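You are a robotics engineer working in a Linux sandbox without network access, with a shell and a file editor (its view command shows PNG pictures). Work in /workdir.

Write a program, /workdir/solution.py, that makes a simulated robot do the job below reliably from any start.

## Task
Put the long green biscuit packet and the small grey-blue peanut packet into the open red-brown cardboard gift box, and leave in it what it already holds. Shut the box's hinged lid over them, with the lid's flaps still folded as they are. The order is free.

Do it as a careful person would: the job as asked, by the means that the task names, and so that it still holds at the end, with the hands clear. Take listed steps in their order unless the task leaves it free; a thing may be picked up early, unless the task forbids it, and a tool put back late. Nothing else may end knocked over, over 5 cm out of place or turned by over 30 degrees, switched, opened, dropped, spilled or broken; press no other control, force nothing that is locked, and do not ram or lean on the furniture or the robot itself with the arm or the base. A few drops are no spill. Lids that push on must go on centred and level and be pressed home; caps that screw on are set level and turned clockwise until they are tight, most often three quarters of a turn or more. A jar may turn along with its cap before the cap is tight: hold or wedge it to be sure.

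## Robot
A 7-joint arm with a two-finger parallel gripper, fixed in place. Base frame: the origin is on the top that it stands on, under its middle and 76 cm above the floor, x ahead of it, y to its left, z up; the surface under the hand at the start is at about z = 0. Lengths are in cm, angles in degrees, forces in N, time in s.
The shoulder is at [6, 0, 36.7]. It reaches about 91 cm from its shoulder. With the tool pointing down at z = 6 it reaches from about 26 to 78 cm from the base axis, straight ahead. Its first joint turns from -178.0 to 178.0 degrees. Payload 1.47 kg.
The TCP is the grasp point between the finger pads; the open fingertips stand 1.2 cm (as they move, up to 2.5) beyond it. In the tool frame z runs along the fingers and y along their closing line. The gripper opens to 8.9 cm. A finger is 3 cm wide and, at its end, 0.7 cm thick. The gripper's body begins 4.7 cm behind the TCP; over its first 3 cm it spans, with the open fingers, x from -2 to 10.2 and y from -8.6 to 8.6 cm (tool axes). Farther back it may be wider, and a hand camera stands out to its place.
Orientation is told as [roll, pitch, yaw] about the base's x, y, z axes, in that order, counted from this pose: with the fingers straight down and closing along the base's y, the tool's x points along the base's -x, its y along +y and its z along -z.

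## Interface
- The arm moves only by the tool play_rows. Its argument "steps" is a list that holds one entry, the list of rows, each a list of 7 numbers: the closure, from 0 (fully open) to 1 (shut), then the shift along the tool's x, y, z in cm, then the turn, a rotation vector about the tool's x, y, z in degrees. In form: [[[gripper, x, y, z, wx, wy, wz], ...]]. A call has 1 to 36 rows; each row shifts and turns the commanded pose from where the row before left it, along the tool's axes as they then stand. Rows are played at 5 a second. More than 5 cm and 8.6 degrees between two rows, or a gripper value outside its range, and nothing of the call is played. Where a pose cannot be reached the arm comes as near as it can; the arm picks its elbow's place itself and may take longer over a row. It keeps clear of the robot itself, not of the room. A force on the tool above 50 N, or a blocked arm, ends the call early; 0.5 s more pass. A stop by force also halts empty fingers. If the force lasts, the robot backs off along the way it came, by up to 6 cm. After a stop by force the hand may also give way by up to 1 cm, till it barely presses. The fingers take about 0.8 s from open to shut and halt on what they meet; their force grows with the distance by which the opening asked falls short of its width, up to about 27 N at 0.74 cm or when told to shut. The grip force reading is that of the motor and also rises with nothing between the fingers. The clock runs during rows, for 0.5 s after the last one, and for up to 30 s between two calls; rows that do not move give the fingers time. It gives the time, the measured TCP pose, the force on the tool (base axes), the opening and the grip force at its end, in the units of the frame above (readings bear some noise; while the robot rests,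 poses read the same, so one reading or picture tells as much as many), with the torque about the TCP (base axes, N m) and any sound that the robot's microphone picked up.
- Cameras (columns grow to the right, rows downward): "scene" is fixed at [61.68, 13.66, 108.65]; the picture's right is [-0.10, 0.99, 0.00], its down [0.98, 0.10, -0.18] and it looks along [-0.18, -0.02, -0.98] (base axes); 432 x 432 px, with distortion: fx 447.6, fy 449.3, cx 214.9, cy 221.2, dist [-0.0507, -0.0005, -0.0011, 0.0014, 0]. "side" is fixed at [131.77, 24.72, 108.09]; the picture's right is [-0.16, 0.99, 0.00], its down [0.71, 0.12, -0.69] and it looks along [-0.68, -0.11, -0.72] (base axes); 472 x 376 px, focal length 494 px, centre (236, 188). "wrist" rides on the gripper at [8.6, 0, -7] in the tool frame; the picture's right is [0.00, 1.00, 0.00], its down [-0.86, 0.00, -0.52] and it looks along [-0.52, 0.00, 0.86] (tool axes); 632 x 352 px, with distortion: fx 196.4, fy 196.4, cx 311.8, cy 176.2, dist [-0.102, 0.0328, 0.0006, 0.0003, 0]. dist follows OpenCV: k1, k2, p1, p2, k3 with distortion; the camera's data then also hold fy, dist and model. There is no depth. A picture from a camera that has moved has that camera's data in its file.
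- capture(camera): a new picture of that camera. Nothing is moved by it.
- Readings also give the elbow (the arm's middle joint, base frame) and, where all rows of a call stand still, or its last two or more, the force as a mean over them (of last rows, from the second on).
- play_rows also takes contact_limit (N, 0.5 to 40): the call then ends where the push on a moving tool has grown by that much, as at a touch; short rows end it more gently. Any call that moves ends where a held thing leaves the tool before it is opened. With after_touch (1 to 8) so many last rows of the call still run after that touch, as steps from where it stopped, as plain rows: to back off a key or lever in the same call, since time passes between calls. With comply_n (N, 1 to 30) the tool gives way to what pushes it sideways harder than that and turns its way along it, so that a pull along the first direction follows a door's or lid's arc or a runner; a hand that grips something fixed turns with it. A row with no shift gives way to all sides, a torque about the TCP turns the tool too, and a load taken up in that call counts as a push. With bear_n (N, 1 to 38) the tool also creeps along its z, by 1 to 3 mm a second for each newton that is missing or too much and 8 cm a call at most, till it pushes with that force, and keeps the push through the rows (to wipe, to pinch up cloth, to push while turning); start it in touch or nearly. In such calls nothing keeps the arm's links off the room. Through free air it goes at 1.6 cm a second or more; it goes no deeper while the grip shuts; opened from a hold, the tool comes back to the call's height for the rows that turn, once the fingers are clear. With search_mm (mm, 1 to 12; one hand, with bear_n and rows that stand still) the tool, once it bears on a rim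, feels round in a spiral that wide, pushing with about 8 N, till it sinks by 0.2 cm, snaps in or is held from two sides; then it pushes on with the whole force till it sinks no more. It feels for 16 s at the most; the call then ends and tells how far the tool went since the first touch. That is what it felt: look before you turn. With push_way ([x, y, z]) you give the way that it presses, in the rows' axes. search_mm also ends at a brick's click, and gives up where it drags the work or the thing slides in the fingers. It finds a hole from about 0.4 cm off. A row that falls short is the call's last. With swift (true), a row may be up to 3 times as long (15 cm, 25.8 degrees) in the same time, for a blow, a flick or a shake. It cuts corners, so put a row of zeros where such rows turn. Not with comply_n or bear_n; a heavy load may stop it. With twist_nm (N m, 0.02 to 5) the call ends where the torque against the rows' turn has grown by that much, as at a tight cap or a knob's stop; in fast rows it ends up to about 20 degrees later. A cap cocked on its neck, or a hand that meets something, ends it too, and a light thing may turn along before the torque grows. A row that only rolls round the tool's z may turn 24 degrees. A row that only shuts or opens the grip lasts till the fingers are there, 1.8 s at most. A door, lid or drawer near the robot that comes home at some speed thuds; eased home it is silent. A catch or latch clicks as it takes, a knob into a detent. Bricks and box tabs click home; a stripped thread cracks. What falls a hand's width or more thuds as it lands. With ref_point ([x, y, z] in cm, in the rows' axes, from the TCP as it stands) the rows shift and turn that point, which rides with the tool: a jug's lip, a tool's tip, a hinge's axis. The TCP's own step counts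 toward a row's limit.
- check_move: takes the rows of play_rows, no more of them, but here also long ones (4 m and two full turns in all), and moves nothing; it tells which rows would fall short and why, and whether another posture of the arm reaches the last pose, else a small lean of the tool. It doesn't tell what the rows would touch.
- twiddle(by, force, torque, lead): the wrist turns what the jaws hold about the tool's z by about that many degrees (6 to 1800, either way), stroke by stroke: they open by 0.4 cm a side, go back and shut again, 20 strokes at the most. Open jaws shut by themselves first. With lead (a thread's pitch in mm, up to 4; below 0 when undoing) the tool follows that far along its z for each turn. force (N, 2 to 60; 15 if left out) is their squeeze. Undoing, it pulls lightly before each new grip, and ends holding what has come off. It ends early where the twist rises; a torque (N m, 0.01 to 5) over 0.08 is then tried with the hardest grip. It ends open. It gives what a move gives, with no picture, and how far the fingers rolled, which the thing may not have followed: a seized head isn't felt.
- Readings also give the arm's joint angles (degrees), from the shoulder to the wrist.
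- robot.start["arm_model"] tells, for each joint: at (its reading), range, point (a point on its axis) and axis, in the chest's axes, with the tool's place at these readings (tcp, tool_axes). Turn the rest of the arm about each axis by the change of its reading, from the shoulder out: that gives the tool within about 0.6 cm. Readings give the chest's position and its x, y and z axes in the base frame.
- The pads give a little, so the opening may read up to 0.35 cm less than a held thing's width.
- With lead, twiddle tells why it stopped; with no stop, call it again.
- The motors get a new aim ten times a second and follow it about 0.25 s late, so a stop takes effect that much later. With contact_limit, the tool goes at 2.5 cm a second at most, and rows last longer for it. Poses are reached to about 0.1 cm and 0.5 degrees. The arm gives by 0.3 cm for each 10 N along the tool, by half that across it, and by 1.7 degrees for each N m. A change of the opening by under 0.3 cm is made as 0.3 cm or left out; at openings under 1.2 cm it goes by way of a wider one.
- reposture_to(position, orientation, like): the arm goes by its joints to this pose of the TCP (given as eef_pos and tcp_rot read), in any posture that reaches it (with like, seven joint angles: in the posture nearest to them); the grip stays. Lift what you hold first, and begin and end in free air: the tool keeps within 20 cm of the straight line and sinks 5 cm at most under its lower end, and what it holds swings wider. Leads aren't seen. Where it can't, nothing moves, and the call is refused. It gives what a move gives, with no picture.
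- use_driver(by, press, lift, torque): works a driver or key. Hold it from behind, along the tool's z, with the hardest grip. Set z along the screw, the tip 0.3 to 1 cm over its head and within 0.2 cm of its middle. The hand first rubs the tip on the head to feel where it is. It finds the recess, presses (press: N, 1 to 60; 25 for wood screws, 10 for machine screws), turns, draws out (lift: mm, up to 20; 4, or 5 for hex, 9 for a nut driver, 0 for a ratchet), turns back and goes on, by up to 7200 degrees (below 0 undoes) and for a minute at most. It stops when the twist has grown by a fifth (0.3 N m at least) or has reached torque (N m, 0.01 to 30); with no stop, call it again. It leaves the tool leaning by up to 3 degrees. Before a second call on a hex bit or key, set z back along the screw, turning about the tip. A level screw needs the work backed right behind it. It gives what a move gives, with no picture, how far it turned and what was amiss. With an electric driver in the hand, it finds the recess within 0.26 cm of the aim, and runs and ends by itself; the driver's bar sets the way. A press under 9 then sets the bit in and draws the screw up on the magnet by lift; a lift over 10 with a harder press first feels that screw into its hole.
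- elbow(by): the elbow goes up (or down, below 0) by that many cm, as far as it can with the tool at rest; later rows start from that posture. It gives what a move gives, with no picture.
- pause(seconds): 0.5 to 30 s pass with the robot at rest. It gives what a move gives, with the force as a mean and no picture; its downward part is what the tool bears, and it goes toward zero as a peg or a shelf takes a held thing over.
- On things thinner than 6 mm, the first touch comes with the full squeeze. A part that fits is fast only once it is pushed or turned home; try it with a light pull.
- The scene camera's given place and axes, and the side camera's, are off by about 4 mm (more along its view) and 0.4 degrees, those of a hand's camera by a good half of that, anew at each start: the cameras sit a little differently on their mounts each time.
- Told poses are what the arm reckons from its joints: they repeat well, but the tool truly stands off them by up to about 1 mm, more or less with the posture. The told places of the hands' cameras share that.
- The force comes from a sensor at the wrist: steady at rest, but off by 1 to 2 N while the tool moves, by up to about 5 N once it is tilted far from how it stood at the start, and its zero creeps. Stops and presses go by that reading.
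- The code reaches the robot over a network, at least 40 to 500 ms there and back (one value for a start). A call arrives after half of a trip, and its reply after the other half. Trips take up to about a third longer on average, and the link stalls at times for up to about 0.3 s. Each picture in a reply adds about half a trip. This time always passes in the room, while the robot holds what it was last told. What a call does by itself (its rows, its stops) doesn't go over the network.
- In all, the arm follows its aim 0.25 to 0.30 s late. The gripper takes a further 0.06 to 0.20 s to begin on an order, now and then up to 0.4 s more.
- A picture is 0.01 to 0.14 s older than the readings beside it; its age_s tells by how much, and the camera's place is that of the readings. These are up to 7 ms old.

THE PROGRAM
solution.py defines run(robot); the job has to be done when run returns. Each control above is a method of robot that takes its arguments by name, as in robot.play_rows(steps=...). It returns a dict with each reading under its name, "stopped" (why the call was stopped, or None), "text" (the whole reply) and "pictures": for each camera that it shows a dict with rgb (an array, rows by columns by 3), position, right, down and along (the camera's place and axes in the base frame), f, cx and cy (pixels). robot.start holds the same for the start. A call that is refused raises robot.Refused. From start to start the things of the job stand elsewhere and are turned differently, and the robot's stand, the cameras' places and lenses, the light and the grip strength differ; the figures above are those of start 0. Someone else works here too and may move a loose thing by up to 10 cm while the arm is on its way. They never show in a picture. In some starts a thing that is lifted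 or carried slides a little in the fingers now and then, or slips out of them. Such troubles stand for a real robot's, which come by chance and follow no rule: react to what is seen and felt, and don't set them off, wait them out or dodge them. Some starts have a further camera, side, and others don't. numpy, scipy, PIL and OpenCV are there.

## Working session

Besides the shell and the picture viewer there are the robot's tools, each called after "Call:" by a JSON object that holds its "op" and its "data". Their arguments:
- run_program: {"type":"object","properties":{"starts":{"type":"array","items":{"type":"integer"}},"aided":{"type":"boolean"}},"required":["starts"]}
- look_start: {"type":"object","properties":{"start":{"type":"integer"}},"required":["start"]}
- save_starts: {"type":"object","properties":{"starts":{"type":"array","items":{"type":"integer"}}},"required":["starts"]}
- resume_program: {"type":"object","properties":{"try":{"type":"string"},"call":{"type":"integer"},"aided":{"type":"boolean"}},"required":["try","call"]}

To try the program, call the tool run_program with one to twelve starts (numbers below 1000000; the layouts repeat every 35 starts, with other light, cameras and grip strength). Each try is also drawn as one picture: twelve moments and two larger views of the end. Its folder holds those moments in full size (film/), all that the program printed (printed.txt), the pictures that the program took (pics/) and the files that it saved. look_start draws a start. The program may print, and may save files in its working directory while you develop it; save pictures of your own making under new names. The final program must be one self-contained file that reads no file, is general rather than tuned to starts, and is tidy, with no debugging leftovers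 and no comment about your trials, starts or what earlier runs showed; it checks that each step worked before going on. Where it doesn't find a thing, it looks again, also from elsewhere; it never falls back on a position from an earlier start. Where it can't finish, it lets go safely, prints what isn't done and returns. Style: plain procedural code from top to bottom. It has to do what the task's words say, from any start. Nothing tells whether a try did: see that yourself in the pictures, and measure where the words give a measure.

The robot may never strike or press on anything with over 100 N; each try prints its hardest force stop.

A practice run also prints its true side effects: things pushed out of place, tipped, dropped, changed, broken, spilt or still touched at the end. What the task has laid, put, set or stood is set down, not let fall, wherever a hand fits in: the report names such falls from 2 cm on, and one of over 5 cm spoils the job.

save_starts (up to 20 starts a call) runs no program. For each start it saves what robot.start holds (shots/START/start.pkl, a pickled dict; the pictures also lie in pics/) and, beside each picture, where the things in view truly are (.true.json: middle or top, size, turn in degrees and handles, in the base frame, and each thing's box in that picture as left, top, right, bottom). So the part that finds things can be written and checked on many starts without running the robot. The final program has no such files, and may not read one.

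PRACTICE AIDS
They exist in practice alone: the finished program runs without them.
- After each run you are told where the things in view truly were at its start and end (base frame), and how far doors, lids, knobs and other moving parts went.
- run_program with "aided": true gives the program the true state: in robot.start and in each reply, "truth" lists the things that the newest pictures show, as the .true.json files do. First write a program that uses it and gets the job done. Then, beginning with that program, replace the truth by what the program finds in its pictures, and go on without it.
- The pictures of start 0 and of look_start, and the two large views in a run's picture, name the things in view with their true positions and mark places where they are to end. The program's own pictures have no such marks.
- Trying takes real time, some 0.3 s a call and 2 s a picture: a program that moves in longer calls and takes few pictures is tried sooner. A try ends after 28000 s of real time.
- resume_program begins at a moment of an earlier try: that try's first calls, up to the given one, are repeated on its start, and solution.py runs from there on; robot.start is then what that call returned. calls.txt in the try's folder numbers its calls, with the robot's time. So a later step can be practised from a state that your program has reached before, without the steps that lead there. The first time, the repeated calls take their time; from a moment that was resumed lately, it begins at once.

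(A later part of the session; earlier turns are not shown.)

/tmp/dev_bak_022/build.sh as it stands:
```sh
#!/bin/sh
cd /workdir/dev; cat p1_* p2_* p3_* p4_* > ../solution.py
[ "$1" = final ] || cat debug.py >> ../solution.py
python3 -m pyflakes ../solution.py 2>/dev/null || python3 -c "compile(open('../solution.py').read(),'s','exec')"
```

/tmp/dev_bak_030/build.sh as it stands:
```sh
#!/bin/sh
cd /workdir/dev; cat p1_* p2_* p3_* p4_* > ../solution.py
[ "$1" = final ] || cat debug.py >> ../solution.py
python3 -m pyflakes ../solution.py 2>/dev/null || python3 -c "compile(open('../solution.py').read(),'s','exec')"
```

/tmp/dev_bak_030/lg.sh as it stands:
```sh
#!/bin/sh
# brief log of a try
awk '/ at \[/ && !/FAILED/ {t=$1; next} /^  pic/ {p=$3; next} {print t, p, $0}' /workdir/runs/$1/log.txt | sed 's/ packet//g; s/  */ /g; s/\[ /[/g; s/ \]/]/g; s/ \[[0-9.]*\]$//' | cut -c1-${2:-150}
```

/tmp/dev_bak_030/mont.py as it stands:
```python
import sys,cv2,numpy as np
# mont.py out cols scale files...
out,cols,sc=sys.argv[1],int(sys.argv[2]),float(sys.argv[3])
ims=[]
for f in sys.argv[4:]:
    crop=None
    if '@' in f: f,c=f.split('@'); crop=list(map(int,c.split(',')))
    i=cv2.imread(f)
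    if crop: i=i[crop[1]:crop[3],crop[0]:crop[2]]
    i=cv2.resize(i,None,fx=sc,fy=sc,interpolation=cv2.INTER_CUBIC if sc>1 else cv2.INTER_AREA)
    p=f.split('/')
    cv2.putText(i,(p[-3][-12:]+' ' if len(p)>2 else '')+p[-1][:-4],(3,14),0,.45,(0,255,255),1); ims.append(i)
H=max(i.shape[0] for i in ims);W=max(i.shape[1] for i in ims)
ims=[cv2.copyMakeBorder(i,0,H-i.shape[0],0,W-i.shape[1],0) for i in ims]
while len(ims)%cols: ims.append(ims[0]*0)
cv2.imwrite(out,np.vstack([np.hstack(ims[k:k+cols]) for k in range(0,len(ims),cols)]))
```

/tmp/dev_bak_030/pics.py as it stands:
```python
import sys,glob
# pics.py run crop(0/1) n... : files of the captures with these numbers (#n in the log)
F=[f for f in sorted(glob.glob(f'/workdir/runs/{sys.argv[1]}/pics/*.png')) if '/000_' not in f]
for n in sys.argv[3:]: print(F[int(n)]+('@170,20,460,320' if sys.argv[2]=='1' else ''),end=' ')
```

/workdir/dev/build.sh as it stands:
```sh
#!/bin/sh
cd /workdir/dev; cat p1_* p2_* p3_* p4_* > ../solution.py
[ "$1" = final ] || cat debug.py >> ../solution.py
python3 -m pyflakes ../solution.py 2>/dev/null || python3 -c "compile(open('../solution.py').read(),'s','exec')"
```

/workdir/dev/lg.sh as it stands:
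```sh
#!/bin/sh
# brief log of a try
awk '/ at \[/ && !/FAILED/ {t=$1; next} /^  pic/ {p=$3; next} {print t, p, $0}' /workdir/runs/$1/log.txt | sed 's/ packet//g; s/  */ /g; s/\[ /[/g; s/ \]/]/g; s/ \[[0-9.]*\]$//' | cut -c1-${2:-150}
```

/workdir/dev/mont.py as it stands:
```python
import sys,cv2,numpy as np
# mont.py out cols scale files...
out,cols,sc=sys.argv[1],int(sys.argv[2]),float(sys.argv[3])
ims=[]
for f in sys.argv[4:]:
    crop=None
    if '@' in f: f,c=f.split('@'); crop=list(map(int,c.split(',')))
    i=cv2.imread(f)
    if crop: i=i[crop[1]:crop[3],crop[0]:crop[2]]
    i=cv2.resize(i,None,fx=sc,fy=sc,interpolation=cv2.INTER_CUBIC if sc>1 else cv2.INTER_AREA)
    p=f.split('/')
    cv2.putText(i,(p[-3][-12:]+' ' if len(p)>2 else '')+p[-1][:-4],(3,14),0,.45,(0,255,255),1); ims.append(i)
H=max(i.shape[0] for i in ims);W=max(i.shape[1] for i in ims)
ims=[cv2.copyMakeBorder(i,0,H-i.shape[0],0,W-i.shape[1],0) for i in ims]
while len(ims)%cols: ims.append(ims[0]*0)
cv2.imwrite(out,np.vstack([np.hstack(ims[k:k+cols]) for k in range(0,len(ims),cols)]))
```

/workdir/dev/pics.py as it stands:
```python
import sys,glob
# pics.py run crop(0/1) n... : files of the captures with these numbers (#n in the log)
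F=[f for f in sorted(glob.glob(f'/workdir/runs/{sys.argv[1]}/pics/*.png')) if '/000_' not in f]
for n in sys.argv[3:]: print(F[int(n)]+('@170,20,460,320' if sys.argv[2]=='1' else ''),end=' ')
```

```bash
cd /workdir/dev; F=""; for r in 032_start298 032_start307 032_start306; do for n in $(./lg.sh $r | grep seen_in_box | sed 's/.*#\([0-9]*\) .*/\1/'); do F="$F $(python3 pics.py $r 1 $n)"; done; done; ls ../runs/031_start287/pics | grep png | tail -32 | tr '\n' ' '; python3 mont.py /tmp/m.png 4 1.3 $F ../runs/031_start287/film/08*.png@0,60,290,360 ../runs/031_start287/film/09*.png@0,60,290,360
```

```text
019_wrist.png 021_wrist.png 025_wrist.png 032_scene.png 033_wrist.png 034_side.png 036_wrist.png 039_wrist.png 042_wrist.png 044_wrist.png 048_wrist.png 051_wrist.png 058_wrist.png 059_wrist.png 062_wrist.png 069_wrist.png 070_scene.png 071_wrist.png 072_side.png 074_wrist.png 076_wrist.png 079_wrist.png 081_wrist.png 085_wrist.png 087_wrist.png 092_wrist.png 093_wrist.png 096_wrist.png 103_wrist.png 105_wrist.png 113_wrist.png 116_wrist.png [ WARN:0@0.063] global loadsave.cpp:275 findDecoder imread_('../runs/031_start287/film/08*.png'): can't open/read file: check file path/integrity
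Traceback (most recent call last):
  File "/workdir/dev/mont.py", line 9, in <module>
    if crop: i=i[crop[1]:crop[3],crop[0]:crop[2]]
               ~^^^^^^^^^^^^^^^^^^^^^^^^^^^^^^^^^
TypeError: 'NoneType' object is not subscriptable
```

View /tmp/m.png

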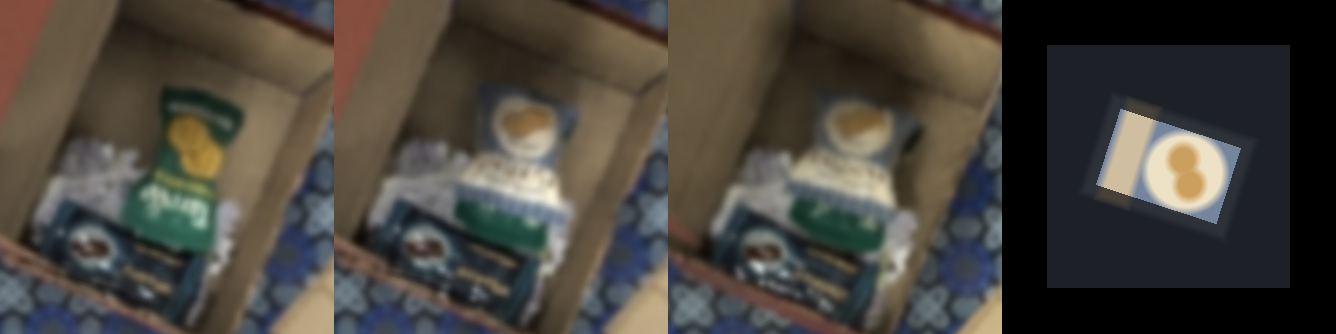

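View /workdir/runs/031_start287/film.png

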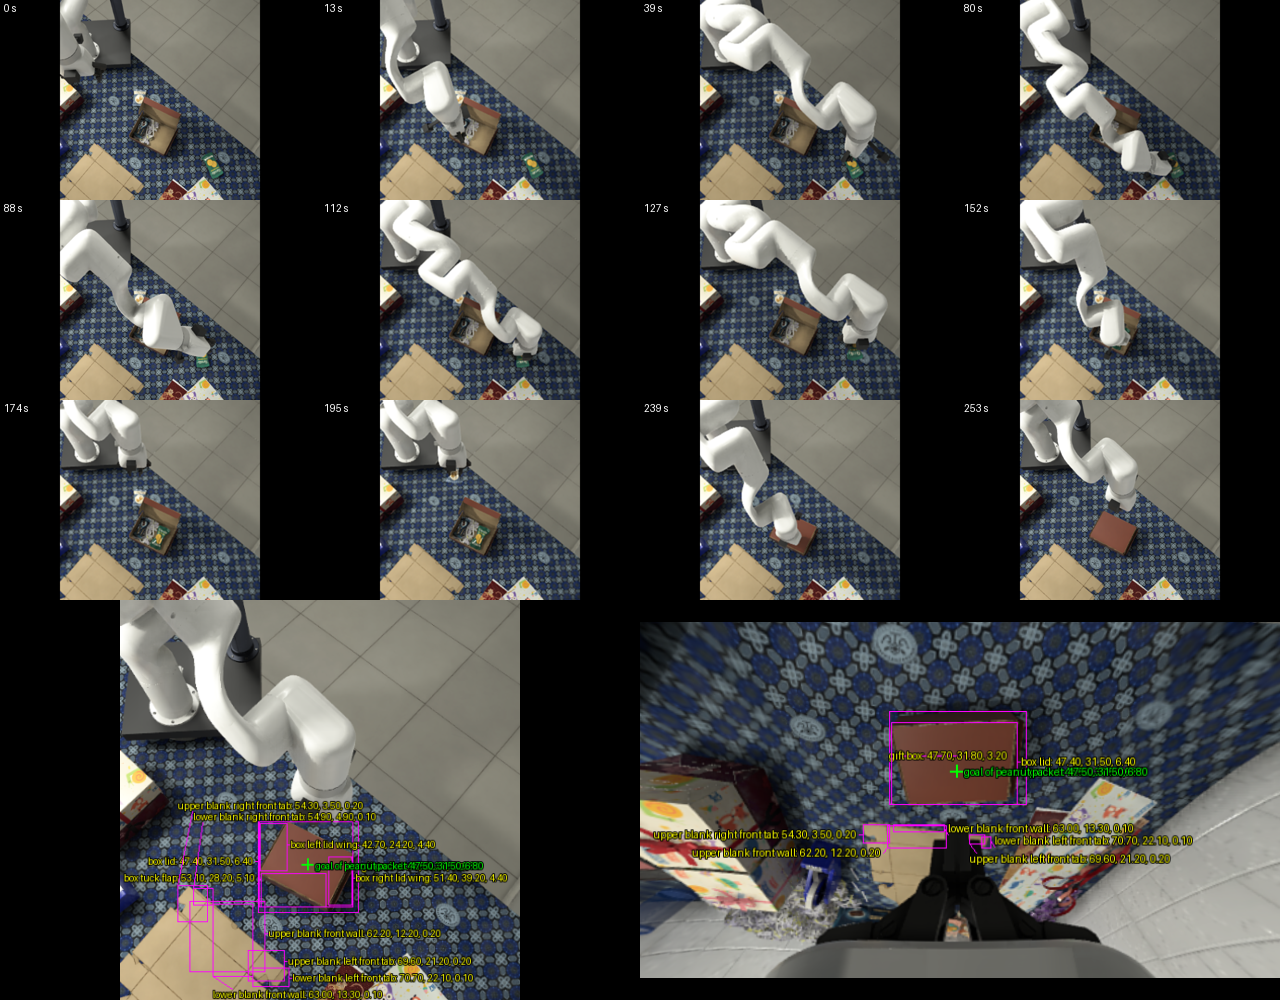

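```bash
cd /workdir/dev; F=""; for r in 032_start298 032_start307 032_start306; do for n in $(./lg.sh $r | grep seen_in_box | sed 's/.*#\([0-9]*\) .*/\1/'); do F="$F $(python3 pics.py $r 0 $n | tr -d ' ')@190,10,440,230"; done; done; python3 mont.py /tmp/m.png 3 2 $F; ./lg.sh 032_start306 190 | awk '$1>85' | grep -v "in_reach\|box_moved\|find_pack\|right_col"
```

```text
94.2 #17 fit_packet (biscuit [77.8 3. 80. 1.3] 14.00) -> ([78.2 3.4 72. 1.3] 0.84)
94.2 #17 fit_packet (biscuit [77.8 3. 80. 1.3] 14.00) -> ([78.2 3.4 72. 1.3] 0.84)
94.2 #17 plan_transfer (biscuit [78.2 3.4 72. 1.3]) -> ([-2.67 -7.99 -1.07 0.2 2.83 0.04 3.91 -89.61 -6.3 15.4] 2.64)
106.9 #18 fit_box 1 ([84.62 -17.35 170.95 100.] 0.77) before 145/188 after 146
109.6 #19 fit_packet (biscuit [78.2 3.4 72. 1.3] 3.00) -> ([78. 3.5 72. 1.3] 0.79)
109.6 #19 lies_at (biscuit [78.2 3.4 72. 1.3]) -> True
120.9 #21 held [0.12 -0.03 -0.09] swing 0.2 q 0.97
124.0 #21 plan_place (biscuit) -> ([2.01 -1.61 3.03 180.05 16.97 -1.52] 1.94)
143.4 #22 held [-0.01 -0.13 0.13] swing 0.4 q 0.85
143.4 #23 fit_box 1 ([84.55 -17.27 170.9 100.] 0.41) before 48/56 after 49
143.4 #23 adjust_place (biscuit [2.01 -1.61 3.03 180.05 16.97 -1.52]) -> ([1.91 -1.74 2.92 179.84 17.32 -1.4] 1.81)
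148.4 #24 held [0.11 0.06 -0.06] swing -0.2 q 0.95
148.4 #24 adjust_place (biscuit [1.91 -1.74 2.92 179.84 17.32 -1.4]) -> ([2.05 -1.58 2.99 179.85 16.91 -1.29] 1.86)
152.9 #24 note_packed (biscuit <15>) -> None
157.3 #24 lay_in_box (biscuit) -> True
161.3 #25 fit_packet (biscuit 6.00 -0.70) -> ([2. -1.75 90. 1.3] 0.61)
161.3 #25 note_packed (biscuit <15>) -> None
161.3 #25 seen_in_box (biscuit) -> True
172.1 #30 fit_packet (peanut [34.6 5.4 0. 1.3] 14.00) -> ([35.15 6.35 6. 1.3] 0.89)
172.1 #30 fit_packet (peanut [34.6 5.4 0. 1.3] 14.00) -> ([35.15 6.5 6. 1.3] 0.88)
172.1 #30 plan_transfer (peanut [35.15 6.35 6. 1.3]) -> ([-0.37 -1.35 0.92 0.2 2.05 0.18 4.41 -90.96 -3.42 17.88] 2.65)
184.5 #31 fit_packet (peanut [35.15 6.35 6. 1.3] 3.00) -> ([35.25 6.3 4. 1.3] 0.85)
184.5 #31 lies_at (peanut [35.15 6.35 6. 1.3]) -> True
195.9 #33 held [0.01 0.04 -0.04] swing 0.1 q 0.97
199.1 #33 plan_place (peanut) -> ([2.2 0.23 4.32 -89.79 -2.56 17.78] 2.33)
214.8 #34 held [-0.13 -0.09 0.14] swing -0.1 q 0.85
214.8 #35 adjust_place (peanut [2.2 0.23 4.32 -89.79 -2.56 17.78]) -> ([2.02 0.02 4.33 -90.45 -2.91 18.24] 2.24)
219.6 #36 held [-0. 0.04 -0.11] swing 0.1 q 0.93
219.6 #36 adjust_place (peanut [2.02 0.02 4.33 -90.45 -2.91 18.24]) -> ([2.03 0.08 4.25 -90.77 -2.38 18.21] 2.29)
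223.7 #36 note_packed (peanut <15>) -> None
228.3 #36 lay_in_box (peanut) -> True
232.3 #37 fit_packet (peanut 6.00 -0.70) -> ([1.5 2.15 170. 1.3] 0.61)
232.3 #37 note_packed (peanut <15>) -> None
232.3 #37 seen_in_box (peanut) -> True
232.3 #37 plan_lid () -> ([1.81 11.27 113.6 11.91 -20.19] 0.16)
240.4 #38 fit_box 1 ([84.78 -17.35 172. 100.] 0.90) before 117/131 after 118
266.1 #40 fit_lid ([84.55 -17.35 171.65 100.] <32>) -> ([84.4 -17.5 171.65 4.] 0.88)
```

View /tmp/m.png

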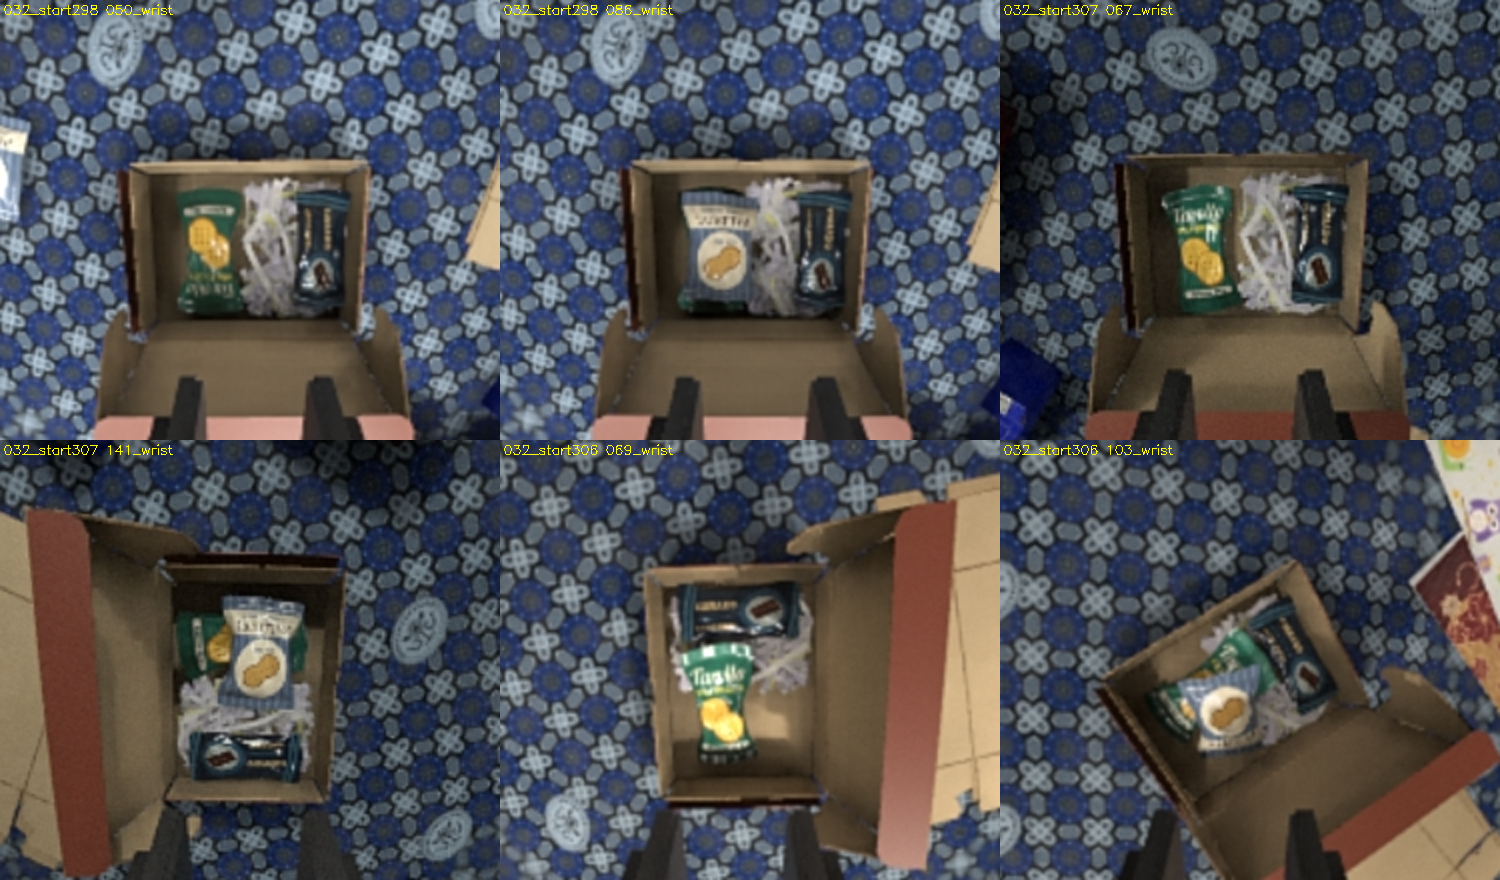

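```bash
cd /workdir/dev; ./build.sh final; rm -rf /tmp/dev_bak_032; mkdir /tmp/dev_bak_032; cp p?_*.py debug.py /tmp/dev_bak_032; md5sum ../solution.py; grep -c "dev only" ../solution.py
```

```text
51941c8d37ed5131dd487d9fef30ea47  ../solution.py
0
```

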